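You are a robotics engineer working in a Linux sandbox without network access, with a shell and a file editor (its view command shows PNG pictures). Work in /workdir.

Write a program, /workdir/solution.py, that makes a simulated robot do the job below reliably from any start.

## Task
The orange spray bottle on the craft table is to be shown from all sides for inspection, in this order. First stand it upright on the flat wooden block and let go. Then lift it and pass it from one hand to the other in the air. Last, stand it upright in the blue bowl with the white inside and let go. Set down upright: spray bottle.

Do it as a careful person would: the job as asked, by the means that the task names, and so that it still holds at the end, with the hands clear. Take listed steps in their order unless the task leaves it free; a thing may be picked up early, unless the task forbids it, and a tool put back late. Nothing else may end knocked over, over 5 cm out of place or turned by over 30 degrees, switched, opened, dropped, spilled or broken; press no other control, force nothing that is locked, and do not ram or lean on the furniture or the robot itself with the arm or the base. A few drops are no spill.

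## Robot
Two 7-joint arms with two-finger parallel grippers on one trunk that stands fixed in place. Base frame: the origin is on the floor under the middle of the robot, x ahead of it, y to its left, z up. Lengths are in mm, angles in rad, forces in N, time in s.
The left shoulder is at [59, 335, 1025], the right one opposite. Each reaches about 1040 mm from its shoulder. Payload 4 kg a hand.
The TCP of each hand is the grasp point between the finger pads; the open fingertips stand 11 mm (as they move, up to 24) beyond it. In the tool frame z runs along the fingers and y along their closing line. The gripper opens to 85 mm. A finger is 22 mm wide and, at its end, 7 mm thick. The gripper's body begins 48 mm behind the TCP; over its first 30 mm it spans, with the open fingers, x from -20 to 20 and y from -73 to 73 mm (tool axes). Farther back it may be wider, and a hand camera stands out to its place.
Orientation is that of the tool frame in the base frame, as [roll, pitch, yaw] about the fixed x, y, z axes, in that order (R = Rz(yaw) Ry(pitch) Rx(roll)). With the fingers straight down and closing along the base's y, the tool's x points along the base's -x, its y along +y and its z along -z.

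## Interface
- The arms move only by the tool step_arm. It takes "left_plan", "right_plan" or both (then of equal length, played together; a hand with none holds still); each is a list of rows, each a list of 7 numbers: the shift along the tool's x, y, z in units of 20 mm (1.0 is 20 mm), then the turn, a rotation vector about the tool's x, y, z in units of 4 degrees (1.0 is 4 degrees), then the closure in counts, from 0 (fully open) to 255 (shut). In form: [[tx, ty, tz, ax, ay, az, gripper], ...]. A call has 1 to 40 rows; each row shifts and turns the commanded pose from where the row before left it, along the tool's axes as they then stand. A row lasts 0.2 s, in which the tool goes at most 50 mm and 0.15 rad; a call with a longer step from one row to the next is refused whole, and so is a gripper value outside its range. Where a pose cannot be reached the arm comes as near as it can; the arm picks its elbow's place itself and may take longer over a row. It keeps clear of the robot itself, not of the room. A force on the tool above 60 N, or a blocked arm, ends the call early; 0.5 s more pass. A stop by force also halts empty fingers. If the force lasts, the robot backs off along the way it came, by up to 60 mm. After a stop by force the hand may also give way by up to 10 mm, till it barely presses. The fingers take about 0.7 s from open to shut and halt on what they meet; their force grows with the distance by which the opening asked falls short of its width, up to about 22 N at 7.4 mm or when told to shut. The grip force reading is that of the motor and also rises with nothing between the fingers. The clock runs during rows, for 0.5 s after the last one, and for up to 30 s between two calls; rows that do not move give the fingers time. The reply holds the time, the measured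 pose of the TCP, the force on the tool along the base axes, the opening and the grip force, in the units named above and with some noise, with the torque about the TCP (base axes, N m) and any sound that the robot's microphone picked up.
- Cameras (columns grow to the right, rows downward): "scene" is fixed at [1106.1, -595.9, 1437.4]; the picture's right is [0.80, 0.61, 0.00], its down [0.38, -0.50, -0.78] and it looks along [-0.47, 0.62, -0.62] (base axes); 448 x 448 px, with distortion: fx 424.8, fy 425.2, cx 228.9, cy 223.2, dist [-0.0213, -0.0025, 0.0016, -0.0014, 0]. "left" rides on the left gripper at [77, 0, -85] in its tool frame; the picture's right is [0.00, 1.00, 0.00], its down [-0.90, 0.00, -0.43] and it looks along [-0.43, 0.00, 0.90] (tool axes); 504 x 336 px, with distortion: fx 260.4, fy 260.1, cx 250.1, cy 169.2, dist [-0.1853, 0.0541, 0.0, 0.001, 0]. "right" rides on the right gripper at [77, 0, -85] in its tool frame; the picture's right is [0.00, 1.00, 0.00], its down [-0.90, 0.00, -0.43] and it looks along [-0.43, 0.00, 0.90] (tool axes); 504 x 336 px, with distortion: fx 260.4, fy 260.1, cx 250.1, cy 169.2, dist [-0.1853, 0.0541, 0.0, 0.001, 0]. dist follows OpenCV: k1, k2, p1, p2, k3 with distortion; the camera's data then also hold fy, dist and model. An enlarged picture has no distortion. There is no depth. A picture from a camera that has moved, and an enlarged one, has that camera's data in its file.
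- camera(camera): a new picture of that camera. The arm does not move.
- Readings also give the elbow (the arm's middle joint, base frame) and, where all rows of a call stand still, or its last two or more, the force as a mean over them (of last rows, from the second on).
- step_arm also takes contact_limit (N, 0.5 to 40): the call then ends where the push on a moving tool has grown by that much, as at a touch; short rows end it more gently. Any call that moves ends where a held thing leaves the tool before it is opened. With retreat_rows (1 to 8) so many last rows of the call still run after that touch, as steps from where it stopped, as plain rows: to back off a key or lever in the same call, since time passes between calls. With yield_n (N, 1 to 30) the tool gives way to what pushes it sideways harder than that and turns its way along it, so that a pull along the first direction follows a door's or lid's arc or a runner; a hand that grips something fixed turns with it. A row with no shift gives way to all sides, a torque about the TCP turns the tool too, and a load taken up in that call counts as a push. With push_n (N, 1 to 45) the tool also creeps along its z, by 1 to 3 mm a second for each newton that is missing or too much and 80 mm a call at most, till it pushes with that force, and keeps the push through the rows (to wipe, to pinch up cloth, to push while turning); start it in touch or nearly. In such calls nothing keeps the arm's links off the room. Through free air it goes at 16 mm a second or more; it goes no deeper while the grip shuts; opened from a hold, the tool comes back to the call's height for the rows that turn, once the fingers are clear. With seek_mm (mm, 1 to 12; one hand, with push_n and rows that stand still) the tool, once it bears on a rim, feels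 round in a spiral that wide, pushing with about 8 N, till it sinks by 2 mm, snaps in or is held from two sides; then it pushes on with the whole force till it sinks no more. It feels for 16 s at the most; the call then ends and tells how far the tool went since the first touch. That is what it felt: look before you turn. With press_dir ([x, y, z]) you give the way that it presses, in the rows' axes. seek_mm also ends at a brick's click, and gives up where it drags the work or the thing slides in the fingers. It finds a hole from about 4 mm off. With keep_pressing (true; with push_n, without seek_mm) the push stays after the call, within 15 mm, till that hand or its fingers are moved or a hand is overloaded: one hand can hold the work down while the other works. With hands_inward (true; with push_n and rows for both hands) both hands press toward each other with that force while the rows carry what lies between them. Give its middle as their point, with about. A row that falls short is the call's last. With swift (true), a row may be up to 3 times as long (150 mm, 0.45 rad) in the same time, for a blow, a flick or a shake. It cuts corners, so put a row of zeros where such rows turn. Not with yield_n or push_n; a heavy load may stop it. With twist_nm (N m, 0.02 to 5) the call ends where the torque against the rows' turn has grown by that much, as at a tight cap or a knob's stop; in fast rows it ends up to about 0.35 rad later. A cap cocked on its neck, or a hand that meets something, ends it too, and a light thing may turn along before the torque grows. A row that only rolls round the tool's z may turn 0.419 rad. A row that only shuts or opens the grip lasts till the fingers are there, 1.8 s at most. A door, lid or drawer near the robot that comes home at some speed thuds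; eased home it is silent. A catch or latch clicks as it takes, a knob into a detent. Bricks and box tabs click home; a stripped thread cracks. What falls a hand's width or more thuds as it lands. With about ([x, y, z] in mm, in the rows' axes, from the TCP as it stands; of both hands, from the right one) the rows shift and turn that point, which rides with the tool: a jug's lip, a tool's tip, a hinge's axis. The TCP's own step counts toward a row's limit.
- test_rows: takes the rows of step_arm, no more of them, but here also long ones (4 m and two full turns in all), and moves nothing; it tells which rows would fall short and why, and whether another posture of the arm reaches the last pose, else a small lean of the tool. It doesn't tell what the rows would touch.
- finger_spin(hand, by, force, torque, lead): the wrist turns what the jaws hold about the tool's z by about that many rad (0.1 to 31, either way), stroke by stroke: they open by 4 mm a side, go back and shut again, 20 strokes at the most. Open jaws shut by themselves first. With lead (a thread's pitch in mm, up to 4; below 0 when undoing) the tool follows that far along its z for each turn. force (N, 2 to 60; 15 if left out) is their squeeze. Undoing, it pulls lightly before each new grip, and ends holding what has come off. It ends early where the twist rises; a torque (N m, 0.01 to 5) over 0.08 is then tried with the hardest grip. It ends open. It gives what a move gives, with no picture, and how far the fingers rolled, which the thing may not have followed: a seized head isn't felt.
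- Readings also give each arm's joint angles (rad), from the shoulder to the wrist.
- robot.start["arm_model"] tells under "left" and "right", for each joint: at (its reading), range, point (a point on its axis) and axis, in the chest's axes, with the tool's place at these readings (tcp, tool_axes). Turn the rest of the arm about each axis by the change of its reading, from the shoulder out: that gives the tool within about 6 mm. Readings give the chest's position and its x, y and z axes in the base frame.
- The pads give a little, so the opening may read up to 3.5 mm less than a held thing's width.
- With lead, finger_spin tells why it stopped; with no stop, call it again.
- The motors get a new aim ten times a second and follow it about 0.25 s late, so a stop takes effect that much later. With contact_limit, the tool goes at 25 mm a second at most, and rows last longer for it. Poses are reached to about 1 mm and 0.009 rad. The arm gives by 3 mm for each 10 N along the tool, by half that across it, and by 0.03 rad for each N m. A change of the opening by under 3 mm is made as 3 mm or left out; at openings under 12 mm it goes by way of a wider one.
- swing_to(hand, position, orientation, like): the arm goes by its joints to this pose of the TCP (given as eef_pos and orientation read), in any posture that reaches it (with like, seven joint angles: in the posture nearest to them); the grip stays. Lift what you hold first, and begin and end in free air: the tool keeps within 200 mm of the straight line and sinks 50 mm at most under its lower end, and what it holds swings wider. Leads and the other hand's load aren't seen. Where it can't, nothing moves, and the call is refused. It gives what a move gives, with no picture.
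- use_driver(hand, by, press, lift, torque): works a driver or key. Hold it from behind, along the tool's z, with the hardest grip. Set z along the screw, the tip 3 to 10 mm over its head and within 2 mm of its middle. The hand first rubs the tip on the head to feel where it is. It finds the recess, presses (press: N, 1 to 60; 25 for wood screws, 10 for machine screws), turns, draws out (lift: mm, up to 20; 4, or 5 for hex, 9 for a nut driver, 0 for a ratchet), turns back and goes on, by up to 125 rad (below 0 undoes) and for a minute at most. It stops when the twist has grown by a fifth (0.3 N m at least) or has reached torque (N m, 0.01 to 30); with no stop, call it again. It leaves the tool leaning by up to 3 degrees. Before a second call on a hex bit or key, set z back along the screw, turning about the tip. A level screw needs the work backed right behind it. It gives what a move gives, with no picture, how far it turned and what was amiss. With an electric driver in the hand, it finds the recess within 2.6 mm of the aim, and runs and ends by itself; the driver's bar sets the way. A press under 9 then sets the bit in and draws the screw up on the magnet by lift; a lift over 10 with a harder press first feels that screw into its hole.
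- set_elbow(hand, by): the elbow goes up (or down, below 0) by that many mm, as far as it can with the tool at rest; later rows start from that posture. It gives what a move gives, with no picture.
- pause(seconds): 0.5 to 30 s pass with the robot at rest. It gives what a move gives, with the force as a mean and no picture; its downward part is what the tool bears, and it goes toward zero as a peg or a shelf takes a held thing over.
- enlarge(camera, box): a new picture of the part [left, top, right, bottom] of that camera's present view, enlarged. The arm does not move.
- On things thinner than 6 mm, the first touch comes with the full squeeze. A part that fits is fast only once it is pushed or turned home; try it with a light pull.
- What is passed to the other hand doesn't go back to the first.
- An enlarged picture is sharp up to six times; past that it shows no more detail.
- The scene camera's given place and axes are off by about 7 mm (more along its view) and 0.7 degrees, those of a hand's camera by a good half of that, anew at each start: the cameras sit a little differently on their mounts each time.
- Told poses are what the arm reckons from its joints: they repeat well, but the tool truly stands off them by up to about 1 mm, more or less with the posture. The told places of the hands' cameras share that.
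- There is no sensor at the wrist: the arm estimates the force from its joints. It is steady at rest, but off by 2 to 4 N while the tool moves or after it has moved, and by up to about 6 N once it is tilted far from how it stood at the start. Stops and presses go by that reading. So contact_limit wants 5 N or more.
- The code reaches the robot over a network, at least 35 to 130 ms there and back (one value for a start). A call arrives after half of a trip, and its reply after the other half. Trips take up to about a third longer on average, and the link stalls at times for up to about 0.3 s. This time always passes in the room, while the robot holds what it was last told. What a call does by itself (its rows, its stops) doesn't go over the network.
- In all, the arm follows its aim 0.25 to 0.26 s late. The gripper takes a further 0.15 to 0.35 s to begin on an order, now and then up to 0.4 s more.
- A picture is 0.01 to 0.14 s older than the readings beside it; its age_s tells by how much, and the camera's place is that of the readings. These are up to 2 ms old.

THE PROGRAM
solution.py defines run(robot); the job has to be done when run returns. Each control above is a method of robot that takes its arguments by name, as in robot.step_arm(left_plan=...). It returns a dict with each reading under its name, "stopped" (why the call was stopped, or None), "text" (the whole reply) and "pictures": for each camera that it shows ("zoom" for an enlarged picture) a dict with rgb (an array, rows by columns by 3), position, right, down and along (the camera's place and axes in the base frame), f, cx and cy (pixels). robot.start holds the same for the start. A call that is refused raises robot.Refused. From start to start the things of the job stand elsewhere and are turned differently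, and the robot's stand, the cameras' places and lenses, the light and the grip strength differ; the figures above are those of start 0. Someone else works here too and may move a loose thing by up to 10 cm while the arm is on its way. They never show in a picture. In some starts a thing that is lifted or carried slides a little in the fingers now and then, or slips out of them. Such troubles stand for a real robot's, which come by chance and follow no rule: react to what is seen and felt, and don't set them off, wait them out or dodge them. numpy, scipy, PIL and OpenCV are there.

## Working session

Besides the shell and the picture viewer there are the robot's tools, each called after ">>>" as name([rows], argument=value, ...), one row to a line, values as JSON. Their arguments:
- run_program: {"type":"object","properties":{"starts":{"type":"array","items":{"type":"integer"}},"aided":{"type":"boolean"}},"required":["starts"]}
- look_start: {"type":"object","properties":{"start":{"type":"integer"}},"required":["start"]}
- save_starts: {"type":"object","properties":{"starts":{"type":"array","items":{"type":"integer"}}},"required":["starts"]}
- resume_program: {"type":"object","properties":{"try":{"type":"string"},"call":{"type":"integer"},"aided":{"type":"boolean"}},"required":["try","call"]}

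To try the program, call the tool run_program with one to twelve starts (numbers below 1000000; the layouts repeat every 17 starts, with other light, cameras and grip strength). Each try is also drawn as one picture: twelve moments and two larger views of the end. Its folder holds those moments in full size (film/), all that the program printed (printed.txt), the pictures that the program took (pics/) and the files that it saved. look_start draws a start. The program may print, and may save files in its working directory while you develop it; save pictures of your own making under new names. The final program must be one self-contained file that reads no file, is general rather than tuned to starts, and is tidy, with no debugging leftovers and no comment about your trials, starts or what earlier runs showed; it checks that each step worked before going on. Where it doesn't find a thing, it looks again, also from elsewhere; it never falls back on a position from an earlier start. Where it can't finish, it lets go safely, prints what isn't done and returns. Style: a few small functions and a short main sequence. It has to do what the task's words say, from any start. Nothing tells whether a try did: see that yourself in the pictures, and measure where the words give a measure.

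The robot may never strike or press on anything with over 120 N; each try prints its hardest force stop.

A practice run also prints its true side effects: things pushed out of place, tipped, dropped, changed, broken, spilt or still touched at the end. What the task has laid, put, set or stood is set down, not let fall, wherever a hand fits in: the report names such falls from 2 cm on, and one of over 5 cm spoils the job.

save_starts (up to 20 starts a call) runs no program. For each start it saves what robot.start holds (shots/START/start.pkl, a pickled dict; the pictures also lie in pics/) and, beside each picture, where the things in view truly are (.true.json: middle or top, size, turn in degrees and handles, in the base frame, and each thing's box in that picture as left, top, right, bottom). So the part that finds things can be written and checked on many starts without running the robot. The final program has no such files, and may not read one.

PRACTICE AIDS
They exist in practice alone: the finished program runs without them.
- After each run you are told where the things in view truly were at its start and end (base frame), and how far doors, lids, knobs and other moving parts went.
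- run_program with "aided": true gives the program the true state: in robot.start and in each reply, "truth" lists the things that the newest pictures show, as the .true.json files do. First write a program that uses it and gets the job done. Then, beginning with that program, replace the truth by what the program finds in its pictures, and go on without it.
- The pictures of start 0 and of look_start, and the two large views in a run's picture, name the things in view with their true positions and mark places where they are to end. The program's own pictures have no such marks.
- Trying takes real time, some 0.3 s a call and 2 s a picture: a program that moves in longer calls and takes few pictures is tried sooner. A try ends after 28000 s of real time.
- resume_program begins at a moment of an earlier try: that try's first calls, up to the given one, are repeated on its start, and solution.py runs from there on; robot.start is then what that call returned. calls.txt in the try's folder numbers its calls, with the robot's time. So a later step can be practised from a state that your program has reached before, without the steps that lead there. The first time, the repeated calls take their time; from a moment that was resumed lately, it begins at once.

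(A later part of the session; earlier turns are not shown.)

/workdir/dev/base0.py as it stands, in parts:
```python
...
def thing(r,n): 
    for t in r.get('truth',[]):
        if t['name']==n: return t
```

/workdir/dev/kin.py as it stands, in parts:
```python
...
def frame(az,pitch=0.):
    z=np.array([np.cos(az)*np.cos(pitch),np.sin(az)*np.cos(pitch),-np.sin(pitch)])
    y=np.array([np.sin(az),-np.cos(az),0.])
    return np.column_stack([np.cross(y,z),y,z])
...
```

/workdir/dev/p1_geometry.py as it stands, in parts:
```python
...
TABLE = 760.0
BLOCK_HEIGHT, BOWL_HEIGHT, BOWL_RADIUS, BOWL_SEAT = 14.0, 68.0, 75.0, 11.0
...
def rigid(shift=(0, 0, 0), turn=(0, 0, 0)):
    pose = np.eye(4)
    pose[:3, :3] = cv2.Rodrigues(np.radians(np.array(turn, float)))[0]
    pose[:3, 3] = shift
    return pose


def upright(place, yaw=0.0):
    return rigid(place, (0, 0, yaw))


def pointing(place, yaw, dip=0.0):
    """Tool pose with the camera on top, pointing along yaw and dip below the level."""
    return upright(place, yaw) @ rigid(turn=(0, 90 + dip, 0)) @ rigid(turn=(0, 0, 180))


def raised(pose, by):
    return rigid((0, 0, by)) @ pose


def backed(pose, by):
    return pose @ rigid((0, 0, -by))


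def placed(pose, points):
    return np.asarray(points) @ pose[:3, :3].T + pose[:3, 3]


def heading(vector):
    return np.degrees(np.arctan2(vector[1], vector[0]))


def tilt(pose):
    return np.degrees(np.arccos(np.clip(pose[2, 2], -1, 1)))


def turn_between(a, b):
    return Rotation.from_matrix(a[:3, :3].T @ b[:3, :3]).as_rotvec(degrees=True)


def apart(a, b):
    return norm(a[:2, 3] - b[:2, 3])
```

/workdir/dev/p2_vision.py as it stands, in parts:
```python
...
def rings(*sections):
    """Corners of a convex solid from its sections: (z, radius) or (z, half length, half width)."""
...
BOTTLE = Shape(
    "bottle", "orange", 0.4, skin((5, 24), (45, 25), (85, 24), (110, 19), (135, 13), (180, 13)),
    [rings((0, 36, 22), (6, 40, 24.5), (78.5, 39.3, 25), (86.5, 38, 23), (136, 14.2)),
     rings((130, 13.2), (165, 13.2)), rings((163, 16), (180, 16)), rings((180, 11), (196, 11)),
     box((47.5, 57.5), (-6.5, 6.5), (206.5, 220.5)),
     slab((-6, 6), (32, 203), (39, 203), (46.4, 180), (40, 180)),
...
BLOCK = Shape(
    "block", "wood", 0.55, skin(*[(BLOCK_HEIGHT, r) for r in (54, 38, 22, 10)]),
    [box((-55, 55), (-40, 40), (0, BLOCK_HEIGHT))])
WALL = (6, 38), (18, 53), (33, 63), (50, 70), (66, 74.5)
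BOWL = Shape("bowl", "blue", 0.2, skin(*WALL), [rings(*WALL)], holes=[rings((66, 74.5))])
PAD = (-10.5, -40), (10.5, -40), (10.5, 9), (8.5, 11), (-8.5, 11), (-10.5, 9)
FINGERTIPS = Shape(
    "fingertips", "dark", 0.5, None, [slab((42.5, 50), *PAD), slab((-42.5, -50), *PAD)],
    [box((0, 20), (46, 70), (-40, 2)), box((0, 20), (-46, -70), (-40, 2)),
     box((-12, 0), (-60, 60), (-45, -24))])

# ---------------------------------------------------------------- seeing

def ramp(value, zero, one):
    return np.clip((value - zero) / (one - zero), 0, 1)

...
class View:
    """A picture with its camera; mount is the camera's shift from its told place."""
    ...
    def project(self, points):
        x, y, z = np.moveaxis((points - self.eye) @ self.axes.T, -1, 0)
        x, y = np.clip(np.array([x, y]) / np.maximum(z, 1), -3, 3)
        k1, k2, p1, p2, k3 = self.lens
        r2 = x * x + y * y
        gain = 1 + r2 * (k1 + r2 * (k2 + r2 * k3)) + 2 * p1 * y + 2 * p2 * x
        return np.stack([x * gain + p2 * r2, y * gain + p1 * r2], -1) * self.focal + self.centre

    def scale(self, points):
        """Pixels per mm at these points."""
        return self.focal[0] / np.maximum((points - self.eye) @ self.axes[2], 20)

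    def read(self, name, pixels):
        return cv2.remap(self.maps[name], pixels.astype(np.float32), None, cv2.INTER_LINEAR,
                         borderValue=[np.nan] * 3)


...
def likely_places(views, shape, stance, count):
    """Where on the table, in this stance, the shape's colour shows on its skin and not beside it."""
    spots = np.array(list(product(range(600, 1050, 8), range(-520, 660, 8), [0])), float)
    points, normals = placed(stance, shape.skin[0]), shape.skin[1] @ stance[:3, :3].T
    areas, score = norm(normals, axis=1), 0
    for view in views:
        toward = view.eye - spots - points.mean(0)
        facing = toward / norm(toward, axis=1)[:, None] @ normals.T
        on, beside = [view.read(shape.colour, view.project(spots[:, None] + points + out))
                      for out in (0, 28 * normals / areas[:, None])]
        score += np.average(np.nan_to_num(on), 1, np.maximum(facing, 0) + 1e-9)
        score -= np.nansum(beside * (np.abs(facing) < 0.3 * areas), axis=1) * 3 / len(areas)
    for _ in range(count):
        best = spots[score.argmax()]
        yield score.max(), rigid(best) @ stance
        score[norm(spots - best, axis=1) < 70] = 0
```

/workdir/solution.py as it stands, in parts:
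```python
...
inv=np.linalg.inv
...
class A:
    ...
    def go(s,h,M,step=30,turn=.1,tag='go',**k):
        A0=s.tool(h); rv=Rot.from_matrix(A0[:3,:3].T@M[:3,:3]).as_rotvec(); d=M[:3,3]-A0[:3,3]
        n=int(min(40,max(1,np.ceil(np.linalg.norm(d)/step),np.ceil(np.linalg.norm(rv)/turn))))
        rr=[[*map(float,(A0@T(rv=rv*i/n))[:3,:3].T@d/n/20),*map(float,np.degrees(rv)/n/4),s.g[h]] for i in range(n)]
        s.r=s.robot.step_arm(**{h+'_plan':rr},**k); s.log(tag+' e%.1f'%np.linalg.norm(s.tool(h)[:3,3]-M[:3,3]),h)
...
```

```bash
cd /workdir; python - <<'E'
s=open('dev/p2_vision.py').read()
s=s.replace("WALL = (6, 38), (18, 53), (33, 63), (50, 70), (66, 74.5)","WALL = (8, 38), (20, 53), (35, 63), (52, 70.5), (BOWL_HEIGHT, 74.5)").replace("holes=[rings((66, 74.5))]","holes=[rings(WALL[-1])]")
s=s.replace("        yield score.max(), rigid(best) @ stance\n        score[norm(spots - best, axis=1) < 70] = 0\n","        yield score.max(), rigid(best) @ stance\n        score[norm(spots - best, axis=1) < 70] = -np.inf\n")
s+='''

def best_fit(views, shape, guesses, slack):
    """The fitted pose that shows most of the outline, or None if too little of it shows."""
    pose, shares = max((fit(views, shape, guess, slack) for guess in guesses), key=lambda f: f[1].sum())
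    return pose if shares.max() > shape.enough else None


def turned(pose):
    return [pose @ upright(0, yaw) for yaw in range(0, 360, 45)]


def search(views, shape):
    places = likely_places(views, shape, upright((0, 0, TABLE)), 3)
    return best_fit(views, shape, [guess for _, place in places for guess in turned(place)], ON_TABLE)
'''
s=s.replace('''

# ---------------------------------------------------------------- seeing
''','''
# How freely a fit may shift a thing along and turn it about x, y and z.
ON_TABLE, STANDING, ANYHOW = (20, 20, 0, 0, 0, 30), (20, 20, 0, 2, 2, 30), (20, 20, 10, 10, 10, 30)


# ---------------------------------------------------------------- seeing
''')
open('dev/p2_vision.py','w').write(s)
E
cat > dev/p3_hand.py <<'E'


# ---------------------------------------------------------------- hands

TRAVEL_HEIGHT = 1090.0    # a hand this high passes over the standing bottle
STAND_OFF = 100.0         # how far before a grasp the hand comes down and looks
WRIST = 309.0             # from the TCP back to the wrist joint
EASY_LEVER, LONGEST_LEVER = 735.0, 785.0   # what the shoulder lifts with the elbow up, and out
POSTURE = [0, 0.1, 0, 2.2, 0, -0.5, 0]
LOOKOUTS = (560, 500, -35, 18), (640, 200, 0, 30), (800, 520, -70, 20)   # left x, y, yaw, dip

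# tool: the tool's pose in the bottle's frame. opening: before and after. width: while it holds.
Grasp = namedtuple("Grasp", "tool opening width")


def by_neck(yaw):
    """Under the collar. From the side the fingers open only so far as to miss the trigger."""
    return Grasp(backed(pointing((0, 0, 150), yaw), 8), 43 if 30 < abs(yaw) < 180 else 85, 27.8)


def by_body(yaw):
    return Grasp(backed(pointing((0, 0, 52), yaw, 12), 6), 85, 50.5)


class Setback(Exception):
    """A step did not go as it should."""


class Hand:
    """One arm with its gripper and camera."""

    def __init__(self, robot, name, readings):
        self.robot, self.name, self.readings = robot, name, readings
        self.side = 1 if name == "left" else -1
        self.shoulder = np.array([59, 335 * self.side, 1025])
        self.closure, self.grasp, self.mount = 0, None, np.zeros(3)
        self.first_pose, self.first_view = self.pose, View(robot.start["pictures"][name], self.mount)

    @property
    def pose(self):
        turn = Rotation.from_euler("xyz", self.readings[self.name + "_orientation"])
        return rigid(self.readings[self.name + "_eef_pos"], turn.as_rotvec(degrees=True))

    @property
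    def holds(self):
        return bool(self.grasp) and abs(self.readings[self.name + "_opening"] - self.grasp.width) < 3

    def order(self, control, **arguments):
        try:
            reply = getattr(self.robot, control)(**arguments)
        except self.robot.Refused as refusal:
            raise Setback(f"the {self.name} arm refused {control}: {refusal}") from None
        self.readings.update(reply)
        return reply

    def move(self, goal, step=20, pivot=0, feel=False):
        """Go straight to goal by step mm a row, turning about a point pivot mm behind the TCP."""
        start, end = backed(self.pose, pivot), backed(goal, pivot)
        shift, turn = (end - start)[:3, 3], turn_between(start, end)
        way = [backed(rigid(shift * part) @ start @ rigid(turn=turn * part), -pivot)
               for part in np.linspace(0, 1, 2 + int(max(norm(shift) / step, norm(turn) / 4)))]
        rows = [[*((inv(a) @ b)[:3, 3] / 20).tolist(), *(turn_between(a, b) / 4).tolist(), self.closure]
                for a, b in zip(way, way[1:])]
        options = {"contact_limit": 6} if feel else {}
        for first in range(0, len(rows), 40):
            reply = self.order("step_arm", **{self.name + "_plan": rows[first:first + 40]}, **options)
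            if self.grasp and not self.holds:
                raise Setback(f"the bottle slipped in the {self.name} hand")
            if reply["stopped"]:
                break
        if not feel and norm((self.pose - goal)[:3, 3]) > 10:
            raise Setback(f"the {self.name} arm fell short ({reply['stopped']})")

    def travel(self, goal):
        """Take the empty hand up, over everything and down to goal."""
        if apart(self.pose, goal) > 3:
            self.move(at_height(self.pose, TRAVEL_HEIGHT), 30)
            self.move(at_height(goal, TRAVEL_HEIGHT), 25, WRIST)
        self.move(goal, 30)

    def lookout(self, number=0):
        x, y, yaw, dip = LOOKOUTS[number]
        return pointing((x, y * self.side, TRAVEL_HEIGHT), yaw * self.side, dip)

    def swing(self, goal):
        self.order("swing_to", hand=self.name, position=goal[:3, 3].tolist(), like=POSTURE,
                   orientation=Rotation.from_matrix(goal[:3, :3]).as_euler("xyz").tolist())

    def open_to(self, opening):
        self.closure = int(255 - 3 * opening)
        self.order("step_arm", **{self.name + "_plan": [[0] * 6 + [self.closure]] * 2})

    def close(self, grasp):
        self.grasp = grasp
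        self.open_to(grasp.width - 11)

    def release(self):
        grasp, self.grasp = self.grasp, None
        self.open_to(grasp.width + 7)
        self.open_to(grasp.opening)
        self.move(backed(self.pose, STAND_OFF), 10)

    def view(self, spot=None):
        """A new picture, enlarged round spot if that is far away."""
        if spot is not None:
            spot = placed(self.first_pose @ inv(self.pose), spot)
            centre, half = self.first_view.project(spot), 150 * self.first_view.scale(spot)
            corners = np.clip([centre - half, centre + half], 0, self.first_view.maps["dark"].shape[::-1])
            if half < 150 and np.ptp(corners, axis=0).min() > half:
                reply = self.order("enlarge", camera=self.name, box=corners.astype(int).ravel().tolist())
                return View(reply["pictures"]["zoom"], self.mount)
        return View(self.order("camera", camera=self.name)["pictures"][self.name], self.mount)

    def calibrate(self):
        """Learn how the camera sits on its mount from where it sees the open fingertips."""
        for number in range(len(LOOKOUTS)):
            self.swing(self.lookout(number))
            view = self.view()
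            seen, share = fit([view], FINGERTIPS, self.pose, (20, 20, 20, 0, 0, 0), (12, 9, 6, 4, 3, 2, 1.5, 1))
            if share[0] > FINGERTIPS.enough:
                self.mount = self.mount + view.axes @ (self.pose - seen)[:3, 3]
                return

    def lever(self, tool):
        """How far out from the shoulder the arm and its load hang."""
        wrist, tcp = placed(tool, [(0, 0, -WRIST), (0, 0, 0)]) - self.shoulder
        return 0.6 * norm(wrist[:2]) + 0.4 * norm(tcp[:2])

    def strain(self, tool):
        """How awkward a pose is (infinite if out of reach); best is a wrist bent a little inward."""
        wrist = placed(tool, (0, 0, -WRIST)) - self.shoulder
        bend = (heading(tool[:3, 2]) - heading(wrist) + 180) % 360 - 180
        if not 300 < norm(wrist[:2]) <= norm(wrist) < 722 or abs(bend) > 100:
            return np.inf
        return ((bend + 20 * self.side) / 70) ** 2 + max(0, norm(wrist) - 680) / 40

    def effort(self, tool):
        """How awkward it is to take or to leave the bottle at this pose."""
        lever = self.lever(tool)
        if lever > LONGEST_LEVER or np.isinf(self.strain(backed(tool, STAND_OFF))):
            return np.inf
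        return self.strain(tool) + max(0, lever - EASY_LEVER) / 25
E
cat > dev/p4_job.py <<'E'


# ---------------------------------------------------------------- the job

SEATS = {"block": TABLE + BLOCK_HEIGHT, "bowl": TABLE + BOWL_SEAT}
STEPS = "standing the bottle on the block", "passing it to the other hand", "standing it in the bowl"


def easiest(options, what):
    """The choice from (cost, choice) pairs that costs least."""
    cost, choice = min(options, key=lambda option: option[0])
    if np.isinf(cost):
        raise Setback(f"{what} is out of reach")
    return choice


class Job:
    """The two hands, where the things were last seen, and how many of the steps are done."""

    def __init__(self, robot):
        readings = dict(robot.start)
        self.hands = self.giver, self.taker = [Hand(robot, name, readings) for name in ("right", "left")]
        self.at, self.done = {}, 0

    def other(self, hand):
        return self.taker if hand is self.giver else self.giver

    # ---- looking

    def find(self, hands, *shapes):
        """Search the table with these empty hands, from one lookout after another."""
        for number in range(len(LOOKOUTS)):
            for hand in hands:
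                hand.travel(hand.lookout(number))
            views = [hand.view() for hand in hands]
            found = {shape.name: search(views, shape) for shape in shapes}
            self.at.update({name: pose for name, pose in found.items() if pose is not None})
            shapes = [shape for shape in shapes if found[shape.name] is None]
            if not shapes:
                return
        raise Setback(f"the {shapes[0].name} is not to be seen")

    def seat_under(self, bottle):
        """What the bottle is over: the block, the bowl or the table."""
        if np.all(np.abs(inv(self.at["block"]) @ bottle)[:2, 3] < (55, 40)):
            return "block"
        return "bowl" if apart(bottle, self.at["bowl"]) < BOWL_RADIUS else "table"

    def measure_bottle(self):
        """Look closely at the bottle where it is thought to be."""
        views = [hand.view(placed(self.at["bottle"], (0, 0, 110))) for hand in self.hands]
        bottle = best_fit(views, BOTTLE, turned(self.at["bottle"]), ANYHOW)
        if bottle is None:
            raise Setback("the bottle is not where it was")
        if tilt(bottle) < 7 and not self.giver.holds:
            bottle = at_height(bottle, SEATS.get(self.seat_under(bottle), TABLE))
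            bottle, _ = fit(views, BOTTLE, bottle, STANDING)
        self.at["bottle"] = bottle
        return bottle

    def survey(self):
        self.find(self.hands, BOTTLE, BLOCK, BOWL)
        self.measure_bottle()

    def stands_on(self, seat):
        bottle = self.at["bottle"]
        return apart(bottle, self.at[seat.name]) < 25 and tilt(bottle) < 8

    # ---- choosing

    def body_grasps(self, bottle):
        for grasp in by_body(0), by_body(180):
            tool = bottle @ grasp.tool
            cramped = passes(tool, backed(tool, 260), self.at["bowl"]) < BOWL_RADIUS + 85
            yield np.inf if cramped else self.giver.effort(tool), grasp

    def stances(self, seat):
        """Ways to stand the bottle on a seat, each with the effort of taking it from there."""
        for yaw in range(0, 360, 10):
            stance = at_height(self.at[seat.name], SEATS[seat.name]) @ upright(0, yaw)
            if seat is BOWL:
                yield 0, stance
            else:
                worst = max(min(cost for cost, _ in self.body_grasps(stance @ upright(0, off))) for off in (-5, 5))
                yield worst + abs(np.sin(np.radians(yaw))), stance

    def viewpoints(self, hand, seat):
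        """Poses from which hand sees the seat from the side, clear of the other arm."""
        busy = self.other(hand).pose
        for yaw, distance in product(range(-90, 91, 10), (260, 340, 420, 500)):
            tool = backed(pointing(placed(self.at[seat.name], (0, 0, 205)), yaw, 8), distance)
            gap = min(passes(busy, backed(busy, 400), backed(tool, back)) for back in (0, 150, WRIST))
            aside = hand.side * (tool - busy)[:3, 3] @ np.cross((0, 0, 1), busy[:3, 2])
            cost = hand.strain(tool) / 2 + distance / 150 + 2 * (tool[:3, 2] @ busy[:3, 2]) ** 2
            yield cost if gap > 210 and aside > 0 else np.inf, tool

    # ---- handling

    def take(self, hand, grasp):
        """Come down before the bottle, looking at it again on the way, and close the fingers on it."""
        planned = self.at["bottle"] @ grasp.tool
        hand.travel(at_height(backed(planned, STAND_OFF), TRAVEL_HEIGHT))
        hand.open_to(grasp.opening)
        for stand_off in STAND_OFF, 75:
            tool = self.measure_bottle() @ grasp.tool
            if apart(tool, planned) > 25 or norm(turn_between(tool, planned)) > 20:
                raise Setback("the bottle is not where it was")
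            hand.move(backed(tool, stand_off))
        hand.move(tool, 10)
        hand.close(grasp)
        if not hand.holds:
            raise Setback(f"the {hand.name} hand got no proper hold")

    def take_for(self, seat, hands):
        """Take the bottle by the neck, in a way that suits the seat it is to go to."""
        stances, options = list(self.stances(seat)), []
        for hand, yaw in product(hands, [*range(-90, 91, 10), 180]):
            grasp = by_neck(yaw)
            cost = hand.effort(self.at["bottle"] @ grasp.tool) + 20 * hands.index(hand) + (grasp.opening < 85)
            cost += min(after + hand.effort(stance @ grasp.tool) for after, stance in stances)
            options.append((cost, (hand, grasp)))
        hand, grasp = easiest(options, "the bottle")
        self.take(hand, grasp)
        return hand

    def carry(self, hand, stance):
        """Carry the bottle to just above stance, no higher than the way there needs."""
        bottle = hand.pose @ inv(hand.grasp.tool)
        over_bowl = passes(bottle, stance, self.at["bowl"]) < BOWL_RADIUS + 60
        height = max(stance[2, 3], TABLE + 26 + (BOWL_HEIGHT if over_bowl else BLOCK_HEIGHT))
        if max(hand.lever(hand.pose), hand.lever(stance @ hand.grasp.tool)) > EASY_LEVER:
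            hand.order("set_elbow", hand=hand.name, by=-120)
        hand.move(at_height(bottle, height) @ hand.grasp.tool, 10)
        hand.move(at_height(stance, height) @ hand.grasp.tool)

    def lower(self, hand, stance, bottle):
        """Lower the held bottle until it bears on its seat at stance, and let go."""
        tool = stance @ inv(bottle) @ hand.pose
        hand.move(at_height(tool, hand.pose[2, 3]), 10)
        hand.move(raised(tool, 12), 12)
        for _ in range(2):
            hand.move(raised(tool, -4), 2, feel=True)
            if hand.pose[2, 3] < tool[2, 3] + 3:
                break
        hand.release()

    def set_down(self, hand, seat):
        """Stand the held bottle on a seat while the other hand watches from the side."""
        helper = self.other(hand)
        for _ in range(3):
            stance = easiest([(after + hand.effort(stance @ hand.grasp.tool), stance)
                              for after, stance in self.stances(seat)], "the " + seat.name)
            helper.travel(helper.lookout())
            self.carry(hand, stance)
            helper.travel(easiest([*self.viewpoints(helper, seat), (99, helper.lookout())], "a view"))
            view = helper.view(placed(stance, (0, 0, 100)))
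            seen = best_fit([view], seat, [self.at[seat.name]], ON_TABLE)
            if seen is not None and apart(seen, stance) < 20:
                bottle, _ = fit([view], BOTTLE, hand.pose @ inv(hand.grasp.tool), (4, 4, 0, 2, 2, 1))
                stance[:2, 3] = seen[:2, 3]
                return self.lower(hand, stance, bottle)
            self.find([helper], seat)
        raise Setback(f"the {seat.name} is not where it was")

    def pass_over(self):
        """Lift the bottle by its body; the other hand takes its neck from the opposite side."""
        grasp = easiest(self.body_grasps(self.at["bottle"]), "the bottle's body")
        self.take(self.giver, grasp)
        yaw = round(heading(grasp.tool[:3, 2]))
        self.at["bottle"] = upright((745, -40, TABLE + 120), 88 - yaw)
        self.taker.travel(self.taker.lookout())
        self.carry(self.giver, self.at["bottle"])
        self.take(self.taker, by_neck(180 - abs(yaw)))
        self.giver.release()

    def let_go(self):
        for hand in self.taker, self.giver:
            if hand.grasp and not hand.holds:
                hand.release()

    def advance(self):
        """Look how things stand and do what comes next."""
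        self.survey()
        if self.done == 2 and self.stands_on(BOWL):
            self.done = 3
        elif self.done == 2:
            self.set_down(self.take_for(BOWL, [self.taker]), BOWL)
        elif self.stands_on(BLOCK):
            self.done = 1
            self.pass_over()
            self.done = 2
            self.set_down(self.taker, BOWL)
        else:
            self.set_down(self.take_for(BLOCK, self.hands), BLOCK)


def run(robot):
    job = Job(robot)
    for hand in job.hands:
        hand.calibrate()
    for _ in range(8):
        try:
            job.advance()
        except Setback as setback:
            print(setback)
            job.let_go()
            if any(hand.holds for hand in job.hands):
                break
        if job.done == len(STEPS):
            return
    print("Not done:", ", ".join(STEPS[job.done:]))
E
cat >> dev/p1_geometry.py <<'E'


def at_height(pose, z):
    return raised(pose, z - pose[2, 3])


def passes(a, b, thing):
    """How near the way from pose a to pose b comes to a thing, seen from above."""
    return norm(np.linspace(a[:2, 3], b[:2, 3], 30) - thing[:2, 3], axis=1).min()
E
cat > dev/p9_debug.py <<'E'


# ================= debug wrapper (development only)
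import pickle as _pk, time as _time, sys as _sys
np.set_printoptions(suppress=True, precision=1, linewidth=200)
_TR, _SH, _ST = {}, [], {}
def _true(name):
    k={'bottle':'small spray bottle','block':'wooden base','bowl':'cereal bowl'}.get(name)
    if k not in _TR: return None
    b=_TR[k]
    if name=='bottle': return upright([*b['centre'][:2],b['centre'][2]-112.3],b['yaw']+180)@rigid((-9.5,0,0))
    return upright([*b['centre'][:2],760],b.get('yaw',0))
class _Spy:
    def __init__(s,robot): s._r=robot; s.start=robot.start; s.Refused=robot.Refused; s.n=0; s._note(robot.start); s.last=dict(robot.start)
    def _note(s,r):
        for t in r.get('truth',[]):
            o=_TR.get(t['name'])
            if o and t['name'] in ('wooden base','cereal bowl') and norm(np.subtract(o['centre'],t['centre']))>2: print('   !!MOVED',t['name'],o['centre'],t['centre'])
            _TR[t['name']]=t
    def __getattr__(s,name):
        def f(**k):
            r=getattr(s._r,name)(**k); s.n+=1; s._note(r); s.last.update(r)
            st=[]; fr=_sys._getframe(2)
            while fr and fr.f_code.co_name not in ('run','advance'): st.append(fr.f_code.co_name); fr=fr.f_back
            st='/'.join(x for x in st[::-1] if x[0]!='<')
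            if name in('camera','enlarge'):
                _SH.append(dict(n=s.n,tag=st,cam=k['camera'],pic=dict(list(r['pictures'].values())[0]),truth={a:b for a,b in _TR.items() if a in('small spray bottle','wooden base','cereal bowl')},tool={h.name:h.pose for h in _ST['job'].hands},mount={h.name:h.mount for h in _ST['job'].hands}[k['camera']]))
                return r
            h=k.get('hand') or ('left' if 'left_plan' in k else 'right'); b=_TR.get('small spray bottle')
            extra=[l for l in r['text'].split('\n') if l and not l.startswith(('t:','left','right','chest','stop'))]
            print(s.n,st,h[0],r['t'],np.round(r[h+'_eef_pos']),'op',r[h+'_opening'],'F',np.round(r[h+'_contact_force']),'q',np.round(r[h+'_joint angles'],1),*(['B',b['centre'],b['yaw'],b['tilt']] if b else []),'STOP '+r['stopped'] if r['stopped'] else '',extra or '')
            return r
        return f
_fit, _best = fit, best_fit
def _rep(tag,shape,pose,shares):
    t=_true(shape.name); e=''
    if t is not None:
        mid=(9.5,0,112.3) if shape is BOTTLE else (0,0,0); per=360 if shape is BOTTLE else 180
        e='err %s yaw %.1f'%(placed(pose,mid)-placed(t,mid),(heading(pose[:3,0])-heading(t[:3,0])+per/2)%per-per/2)
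    print('   #',tag,shape.name,pose[:3,3],'yaw %.0f tilt %.1f'%(heading(pose[:3,0]),tilt(pose)),'shares',' '.join('%.2f'%x for x in shares),e)
def fit(views,shape,*a,**k):
    r=_fit(views,shape,*a,**k)
    if 'all' in _ST: _ST['all'].append(r)
    else: _rep(_sys._getframe(1).f_code.co_name,shape,*r)
    return r
def best_fit(views,shape,*a,**k):
    _ST['all']=[]; r=_best(views,shape,*a,**k); al=_ST.pop('all')
    _rep(_sys._getframe(1).f_code.co_name+('*' if r is not None else ' NONE'),shape,*max(al,key=lambda f:f[1].sum())); return r
_run, _init = run, Job.__init__
def _i(self,robot): _init(self,robot); _ST['job']=self
Job.__init__=_i
_S=Setback.__init__
def _si(self,*a): print('   !!SETBACK',*a); _S(self,*a)
Setback.__init__=_si
def run(robot):
    t=_time.time(); c=_time.process_time()
    try: _run(_Spy(robot))
    finally:
        _pk.dump(_SH,open('shots.pkl','wb')); print('END done',_ST['job'].done,'real %.0f cpu %.0f'%(_time.time()-t,_time.process_time()-c)); print(' '*3000)
E
cat > dev/build.sh <<'E'
#!/bin/bash
cd /workdir/dev
cat p1_geometry.py p2_vision.py p3_hand.py p4_job.py > ../solution.py
[ "$1" = debug ] && cat p9_debug.py >> ../solution.py
[ -n "$2" ] && cat $2 >> ../solution.py
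cd ..; python -c "import solution" && wc -l solution.py
E
chmod +x dev/build.sh; dev/build.sh debug; df -h /workdir | tail -1
```

```text
708 solution.py
/dev/vda        252G  1.8G   80G   3% /
```

>>> run_program(starts=[0,16], aided=true)

```text
start 0: the program ran to its end; ended at 168 s after 100 calls; force stops 0; side effects: none; picture: runs/011_start0/film.png
truly, at the start (base frame, mm): small spray bottle middle [844.0, -73.0, 872.0], turned 149.0 degrees; wooden base middle [818.0, -239.0, 767.0], turned -123.0 degrees; cereal bowl middle [851.0, 284.0, 794.0], turned 163.0 degrees
truly, at the end (base frame, mm): small spray bottle middle [843.0, 286.0, 883.0], turned -15.0 degrees; wooden base middle [818.0, -239.0, 767.0], turned -123.0 degrees; cereal bowl middle [851.0, 284.0, 794.0], turned 163.0 degrees; small spray bottle trigger middle [813.0, 293.0, 951.0], turned to -0.0 degrees (shut 0.0, open 20.0)
truly, parts that move: small spray bottle trigger turns from 0 (shut) to 20 (open) degrees: -0 at the start, -0 to -0 on the way, -0 at the end; pupil of eye two turns from 0 (shut) to 360 (open) degrees: 0 at the start, 0 to 0 on the way, 0 at the end; stapler top turns from -9 (shut) to -140 (open) degrees: -8.8 at the start, -8.8 to -8.8 on the way, -8.8 at the end; staple magazine turns from -7 (shut) to 2 (open) degrees: -6.6 at the start, -6.6 to -6.6 on the way, -6.6 at the end

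start 16: the program ran to its end; ended at 160 s after 82 calls; force stops 0; side effects: none; picture: runs/011_start16/film.png
truly, at the start (base frame, mm): small spray bottle middle [855.0, 0.0, 872.0], turned 132.0 degrees; wooden base middle [885.0, -215.0, 767.0], turned -156.0 degrees; cereal bowl middle [822.0, 295.0, 794.0], turned 116.0 degrees
truly, at the end (base frame, mm): small spray bottle middle [855.0, 0.0, 872.0], turned 132.0 degrees; wooden base middle [885.0, -215.0, 767.0], turned -156.0 degrees; cereal bowl middle [822.0, 295.0, 794.0], turned 116.0 degrees; small spray bottle trigger middle [875.0, -23.0, 940.0], turned to -0.0 degrees (shut 0.0, open 20.0)
truly, parts that move: small spray bottle trigger turns from 0 (shut) to 20 (open) degrees: -0 at the start, -0 to -0 on the way, -0 at the end
```

```bash
cd /workdir; cut -c1-190 runs/011_start0/printed.txt | grep -v 'travel/' | sed 's/  */ /g'; grep -E '#|!!|END' runs/011_start16/printed.txt | head -12
```

```text
1 calibrate/swing r 7.5 [ 560. -500. 1090.] op 85.1 F [ 0. -0. 1.] q [ 1.4 -1.1 1.5 1.9 0.1 0.5 1.2] B [844.0, -73.0, 872.0] 149.0 0 
 # calibrate fingertips [ 564. -496.7 1086.4] yaw 34 tilt 107.8 shares 0.89 
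3 calibrate/swing l 13.6 [ 560. 500. 1090.] op 85.1 F [0. 1. 1.] q [ 1.4 -1.1 1.5 1.9 0.1 0.5 1.2] B [844.0, -73.0, 872.0] 149.0 0 
 # calibrate fingertips [ 564.5 501.1 1090.6] yaw -35 tilt 108.1 shares 0.83 
 # search* bottle [838.6 -70.7 760. ] yaw -34 tilt 0.0 shares 0.68 0.81 err [ 2.5 -2.9 0.3] yaw -2.8
 # search* block [ 822.1 -236.7 760. ] yaw 57 tilt 0.0 shares 0.95 0.94 err [4.1 2.3 0. ] yaw -0.4
 # search* bowl [855.9 285.5 760. ] yaw -9 tilt 0.0 shares 0.38 0.33 err [4.9 1.5 0. ] yaw 7.9
 # measure_bottle* bottle [839.1 -69.1 761.3] yaw -30 tilt 0.3 shares 0.78 0.88 err [ 2.9 -0.9 1.6] yaw 1.3
 # measure_bottle bottle [839.3 -69. 760. ] yaw -30 tilt 0.2 shares 0.78 0.87 err [ 3.2 -0.8 0.3] yaw 1.0
14 take_for/take/open_to r 26.7 [ 731. -69. 1090.] op 85.1 F [ 0. -0. -2.] q [ 3.1 -1.1 2. 1.9 -0.4 -1.6 1.1] B [844.0, -73.0, 872.0] 149.0 0 
 # measure_bottle* bottle [837.6 -69.7 761.6] yaw -30 tilt 0.5 shares 0.34 0.88 err [ 1.1 -0.8 2. ] yaw 0.8
 # measure_bottle bottle [838.7 -70. 760. ] yaw -30 tilt 0.5 shares 0.35 0.88 err [ 2.3 -1.1 0.4] yaw 0.7
17 take_for/take/move r 29.8 [730. -69. 909.] op 85.1 F [ 1. -0. -0.] q [ 3.1 -1.6 2. 1.8 0. -1.8 1.1] B [844.0, -73.0, 872.0] 149.0 0 
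 # measure_bottle* bottle [837.6 -68.4 760.1] yaw -30 tilt 0.0 shares 0.76 0.87 err [ 1.8 -0.2 0.4] yaw 0.7
 # measure_bottle bottle [837.6 -68.4 760. ] yaw -30 tilt 0.0 shares 0.75 0.87 err [ 1.8 -0.2 0.3] yaw 0.7
20 take_for/take/move r 31.2 [755. -68. 910.] op 85.1 F [ 1. -1. -0.] q [ 3.1 -1.6 2. 1.8 0. -1.7 1.1] B [844.0, -73.0, 872.0] 149.0 0 
21 take_for/take/move r 33.4 [830. -69. 909.] op 85.1 F [-2. 0. 0.] q [ 3.1 -1.6 2. 1.5 0. -1.4 1.1] B [844.0, -73.0, 872.0] 149.0 0 
22 take_for/take/close/open_to r 35.1 [830. -69. 909.] op 28.0 F [-1. 1. 0.] q [ 3.1 -1.6 2. 1.5 0. -1.4 1.1] B [844.0, -73.0, 872.0] 149.0 0 
24 set_down/carry/move r 37.4 [830. -69. 950.] op 28.0 F [ 1. -1. -5.] q [ 3. -1.5 2. 1.6 -0. -1.4 1.2] B [844.0, -73.0, 913.0] 149.0 0 
25 set_down/carry/move r 41.3 [ 816. -243. 950.] op 27.7 F [-1. 0. -6.] q [ 2.3 -1.9 1.3 1.4 1. 0.4 1. ] B [829.0, -235.0, 910.0] -161.0 0 
 # set_down* block [ 822.4 -242.7 760. ] yaw 58 tilt 0.0 shares 0.76 err [ 4.4 -3.7 0. ] yaw 0.5
 # set_down bottle [ 822.5 -238.1 799.9] yaw 17 tilt 0.5 shares 0.78 err [ 1.7 -0.2 2.2] yaw -2.4
30 set_down/lower/move r 49.3 [ 818. -247. 949.] op 27.7 F [-0. 2. -5.] q [ 2.3 -1.9 1.3 1.4 1. 0.4 1. ] B [830.0, -240.0, 910.0] -161.0 1 
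31 set_down/lower/move r 50.2 [ 817. -248. 937.] op 27.7 F [ 1. 1. -4.] q [ 2.3 -2. 1.3 1.4 1. 0.4 1. ] B [829.0, -241.0, 897.0] -161.0 1 
32 set_down/lower/move r 52.6 [ 818. -248. 926.] op 27.7 F [ 2. 1. -1.] q [ 2.3 -2. 1.3 1.4 1. 0.4 1. ] B [831.0, -240.0, 886.0] -161.0 0 STOP stopped in row 9 (right hand): the for
33 set_down/lower/release/open_to r 54.0 [ 818. -248. 926.] op 35.3 F [2. 1. 0.] q [ 2.3 -2. 1.3 1.4 1. 0.4 1. ] B [829.0, -239.0, 887.0] -161.0 1 
34 set_down/lower/release/open_to r 56.5 [ 818. -248. 925.] op 85.1 F [1. 0. 2.] q [ 2.3 -2. 1.3 1.4 1. 0.4 1. ] B [830.0, -239.0, 886.0] -161.0 0 
35 set_down/lower/release/move r 59.0 [ 749. -320. 925.] op 85.1 F [1. 0. 1.] q [ 2.1 -2. 1.3 1.6 1. 0.5 1. ] B [830.0, -239.0, 886.0] -161.0 0 
 # search* bottle [ 828.9 -237.6 760. ] yaw 22 tilt 0.0 shares 0.73 0.82 err [ 7.7 5.1 -13.7] yaw 3.4
 # search* block [ 822.4 -238.3 760. ] yaw 56 tilt 0.0 shares 0.51 0.60 err [4.4 0.7 0. ] yaw -0.6
 # search* bowl [854.8 282.4 760. ] yaw 92 tilt 0.0 shares 0.45 0.33 err [ 3.8 -1.6 0. ] yaw -71.2
 # measure_bottle* bottle [ 823.6 -244.2 773.7] yaw 19 tilt 0.6 shares 0.78 0.96 err [ 1.8 -1.2 0. ] yaw 0.4
 # measure_bottle bottle [ 823.4 -244.6 774. ] yaw 19 tilt 0.7 shares 0.78 0.96 err [ 1.5 -1.5 0.3] yaw -0.2
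49 pass_over/take/open_to r 80.1 [ 725. -277. 1089.] op 85.1 F [ 1. -1. 1.] q [ 2.3 -0.6 2.2 2. 0.3 -0.6 0.3] B [830.0, -239.0, 886.0] -161.0 0 
 # measure_bottle* bottle [ 826.2 -244.1 774.7] yaw 16 tilt 1.3 shares 0.45 0.96 err [ 3.8 -0.4 1. ] yaw -3.0
 # measure_bottle bottle [ 826.3 -243.9 774. ] yaw 17 tilt 1.2 shares 0.46 0.96 err [ 4. -0.3 0.3] yaw -2.4
52 pass_over/take/move r 83.7 [ 726. -272. 848.] op 85.1 F [ 1. -1. -0.] q [ 2.6 -1.2 2.5 2.1 0.4 -1.1 0.6] B [830.0, -239.0, 886.0] -161.0 0 
 # measure_bottle* bottle [ 822.3 -241.5 773.3] yaw 22 tilt 0.4 shares 0.76 0.96 err [ 1. 0.2 -0.4] yaw 3.4
 # measure_bottle bottle [ 822.6 -242.6 774. ] yaw 16 tilt 0.2 shares 0.73 0.96 err [ 1.3 -0.9 0.3] yaw -3.0
55 pass_over/take/move r 85.2 [ 746. -264. 842.] op 85.1 F [-0. -2. 0.] q [ 2.6 -1.2 2.5 2. 0.4 -1.1 0.6] B [830.0, -239.0, 886.0] -161.0 0 
56 pass_over/take/move r 87.3 [ 816. -245. 827.] op 85.1 F [ 0. -0. -0.] q [ 2.7 -1.3 2.5 1.7 0.4 -1. 0.5] B [830.0, -239.0, 886.0] -161.0 0 
57 pass_over/take/close/open_to r 89.2 [ 816. -245. 827.] op 50.7 F [ 0. -1. -0.] q [ 2.7 -1.3 2.5 1.7 0.4 -1. 0.5] B [831.0, -241.0, 886.0] -163.0 0 
59 pass_over/carry/move r 92.8 [ 817. -244. 933.] op 50.7 F [ 1. -0. -6.] q [ 2.7 -1.1 2.4 1.8 0.2 -0.8 0.5] B [832.0, -239.0, 987.0] -163.0 1 
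60 pass_over/carry/move r 97.5 [745. -47. 933.] op 50.7 F [-0. 0. -4.] q [ 2.8 -1.8 1.1 0.8 0.8 1.2 1.3] B [745.0, -31.0, 987.0] -91.0 1 
64 pass_over/take/open_to l 104.8 [ 749. 68. 1090.] op 85.1 F [-0. 1. -2.] q [ 2.8 -1.5 1.5 0.6 0.1 1.3 1.5] B [745.0, -31.0, 987.0] -91.0 1 
 # measure_bottle* bottle [742.6 -10.7 878. ] yaw 96 tilt 15.6 shares 0.23 0.64 err [-1.9 -0.8 1.7] yaw 7.3
67 pass_over/take/move l 108.5 [ 733. 53. 1051.] op 85.1 F [-2. 1. -1.] q [ 2.7 -1.4 1.6 1. 0.2 1. 1.3] B [745.0, -31.0, 987.0] -91.0 1 
 # measure_bottle* bottle [744.2 -31.7 875.5] yaw 89 tilt 4.4 shares 0.23 0.61 err [-0.4 0.1 1.2] yaw -0.1
70 pass_over/take/move l 111.1 [ 746. 39. 1032.] op 85.1 F [-1. 0. -2.] q [ 2.8 -1.6 1.5 0.7 0.1 1.2 1.5] B [745.0, -31.0, 987.0] -91.0 1 
71 pass_over/take/move l 113.2 [ 744. -36. 1026.] op 85.1 F [-2. 1. -2.] q [ 2.9 -1.6 1.5 0.7 0.1 1.1 1.5] B [745.0, -31.0, 987.0] -91.0 1 
72 pass_over/take/close/open_to l 115.4 [ 744. -36. 1026.] op 28.0 F [-2. 1. -1.] q [ 2.9 -1.6 1.5 0.7 0.1 1.1 1.5] B [745.0, -31.0, 987.0] -91.0 1 
73 pass_over/release/open_to r 116.7 [745. -46. 934.] op 58.5 F [2. 0. 2.] q [ 2.8 -1.8 1.1 0.8 0.8 1.2 1.3] B [745.0, -31.0, 986.0] -91.0 1 
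74 pass_over/release/open_to r 118.2 [745. -46. 933.] op 85.1 F [2. 1. 2.] q [ 2.8 -1.8 1.1 0.8 0.8 1.2 1.3] B [745.0, -31.0, 986.0] -91.0 1 
75 pass_over/release/move r 121.0 [ 741. -144. 954.] op 85.1 F [1. 2. 1.] q [ 2.7 -1.8 1.1 0.8 0.8 1.4 1.3] B [744.0, -31.0, 986.0] -91.0 1 
79 set_down/carry/move l 129.6 [ 744. -36. 1005.] op 28.0 F [-3. -0. -3.] q [ 2.9 -1.6 1.5 0.7 0.1 1.1 1.5] B [745.0, -31.0, 966.0] -91.0 1 
80 set_down/carry/move l 134.0 [ 846. 286. 1003.] op 28.0 F [-1. -1. -1.] q [ 2.3 -1.6 1.6 1.7 0.1 -0.6 1.5] B [841.0, 286.0, 964.0] -15.0 2 
 # set_down* bowl [852.6 284.9 760. ] yaw 94 tilt 0.0 shares 0.41 err [1.6 0.9 0. ] yaw -69.4
 # set_down bottle [853.3 281.2 853.3] yaw 162 tilt 1.5 shares 0.52 err [ 0.8 -0.4 1.4] yaw -3.1
85 set_down/lower/move l 141.8 [ 849. 287. 1003.] op 28.0 F [-2. -0. -0.] q [ 2.3 -1.6 1.6 1.7 0.1 -0.6 1.5] B [844.0, 289.0, 964.0] -15.0 0 
86 set_down/lower/move l 143.5 [847. 287. 933.] op 28.0 F [-1. -1. -1.] q [ 2.3 -1.8 1.7 1.7 0.3 -0.6 1.5] B [842.0, 288.0, 894.0] -15.0 0 
87 set_down/lower/move l 145.9 [849. 286. 922.] op 28.0 F [-1. -3. 4.] q [ 2.3 -1.8 1.7 1.7 0.3 -0.5 1.5] B [843.0, 287.0, 883.0] -15.0 0 
88 set_down/lower/release/open_to l 148.4 [849. 286. 922.] op 35.3 F [ 0. -2. 0.] q [ 2.3 -1.8 1.7 1.7 0.3 -0.5 1.5] B [843.0, 286.0, 883.0] -15.0 0 
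89 set_down/lower/release/open_to l 150.1 [849. 286. 921.] op 85.1 F [ 0. -2. 0.] q [ 2.3 -1.8 1.7 1.7 0.3 -0.5 1.5] B [843.0, 286.0, 883.0] -15.0 0 
90 set_down/lower/release/move l 152.7 [754. 318. 919.] op 85.1 F [ 0. 1. -0.] q [ 2.1 -1.8 1.7 2. 0.3 -0.7 1.5] B [843.0, 286.0, 883.0] -15.0 0 
 # search* bottle [851.7 280.5 760. ] yaw 144 tilt 0.0 shares 0.62 0.63 err [ 1. 0.1 -10.7] yaw -21.4
 # search* block [ 822.2 -236.8 760. ] yaw 56 tilt 0.0 shares 0.93 0.92 err [4.2 2.2 0. ] yaw -0.8
 # search* bowl [857.9 285.6 760. ] yaw 88 tilt 0.0 shares 0.42 0.34 err [6.9 1.6 0. ] yaw -75.0
 # measure_bottle* bottle [853.9 281.9 770.7] yaw 165 tilt 0.4 shares 0.76 0.58 err [ 1.5 -2.4 0. ] yaw -0.2
 # measure_bottle bottle [853.9 281.9 771. ] yaw 165 tilt 0.4 shares 0.76 0.57 err [ 1.5 -2.4 0.3] yaw -0.2
END done 3 real 158 cpu 14
 
   # calibrate fingertips [ 566.1 -495.4 1081.6] yaw 35 tilt 107.8 shares 0.87 
   # calibrate fingertips [ 557.4  502.1 1091.3] yaw -35 tilt 108.1 shares 0.89 
   # search* bottle [851.9   6.  760. ] yaw -53 tilt 0.0 shares 0.66 0.87 err [ 2.7 -1.6  0.3] yaw -4.8
   # search* block [ 889.5 -212.   760. ] yaw 25 tilt 0.0 shares 0.97 0.94 err [4.5 3.  0. ] yaw 1.0
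   # search* bowl [825.9 297.9 760. ] yaw -151 tilt 0.0 shares 0.40 0.35 err [3.9 2.9 0. ] yaw -87.1
   # measure_bottle* bottle [851.1   6.7 760.5] yaw -50 tilt 0.2 shares 0.67 0.79 err [ 2.3 -0.9  0.8] yaw -1.9
   # measure_bottle bottle [851.2   6.8 760. ] yaw -49 tilt 0.2 shares 0.67 0.78 err [ 2.4 -0.9  0.3] yaw -1.5
   !!SETBACK the right arm fell short (None)
   # search* bottle [852.    6.2 760. ] yaw -51 tilt 0.0 shares 0.66 0.88 err [ 3.  -1.2  0.3] yaw -3.0
   # search* block [ 889.3 -212.1  760. ] yaw 25 tilt 0.0 shares 0.96 0.94 err [4.3 2.9 0. ] yaw 1.0
   # search* bowl [825.1 295.7 760. ] yaw -87 tilt 0.0 shares 0.39 0.35 err [3.1 0.7 0. ] yaw -23.4
   # measure_bottle* bottle [851.    6.2 760.4] yaw -51 tilt 0.2 shares 0.77 0.81 err [ 2.2 -1.5  0.6] yaw -3.3
```

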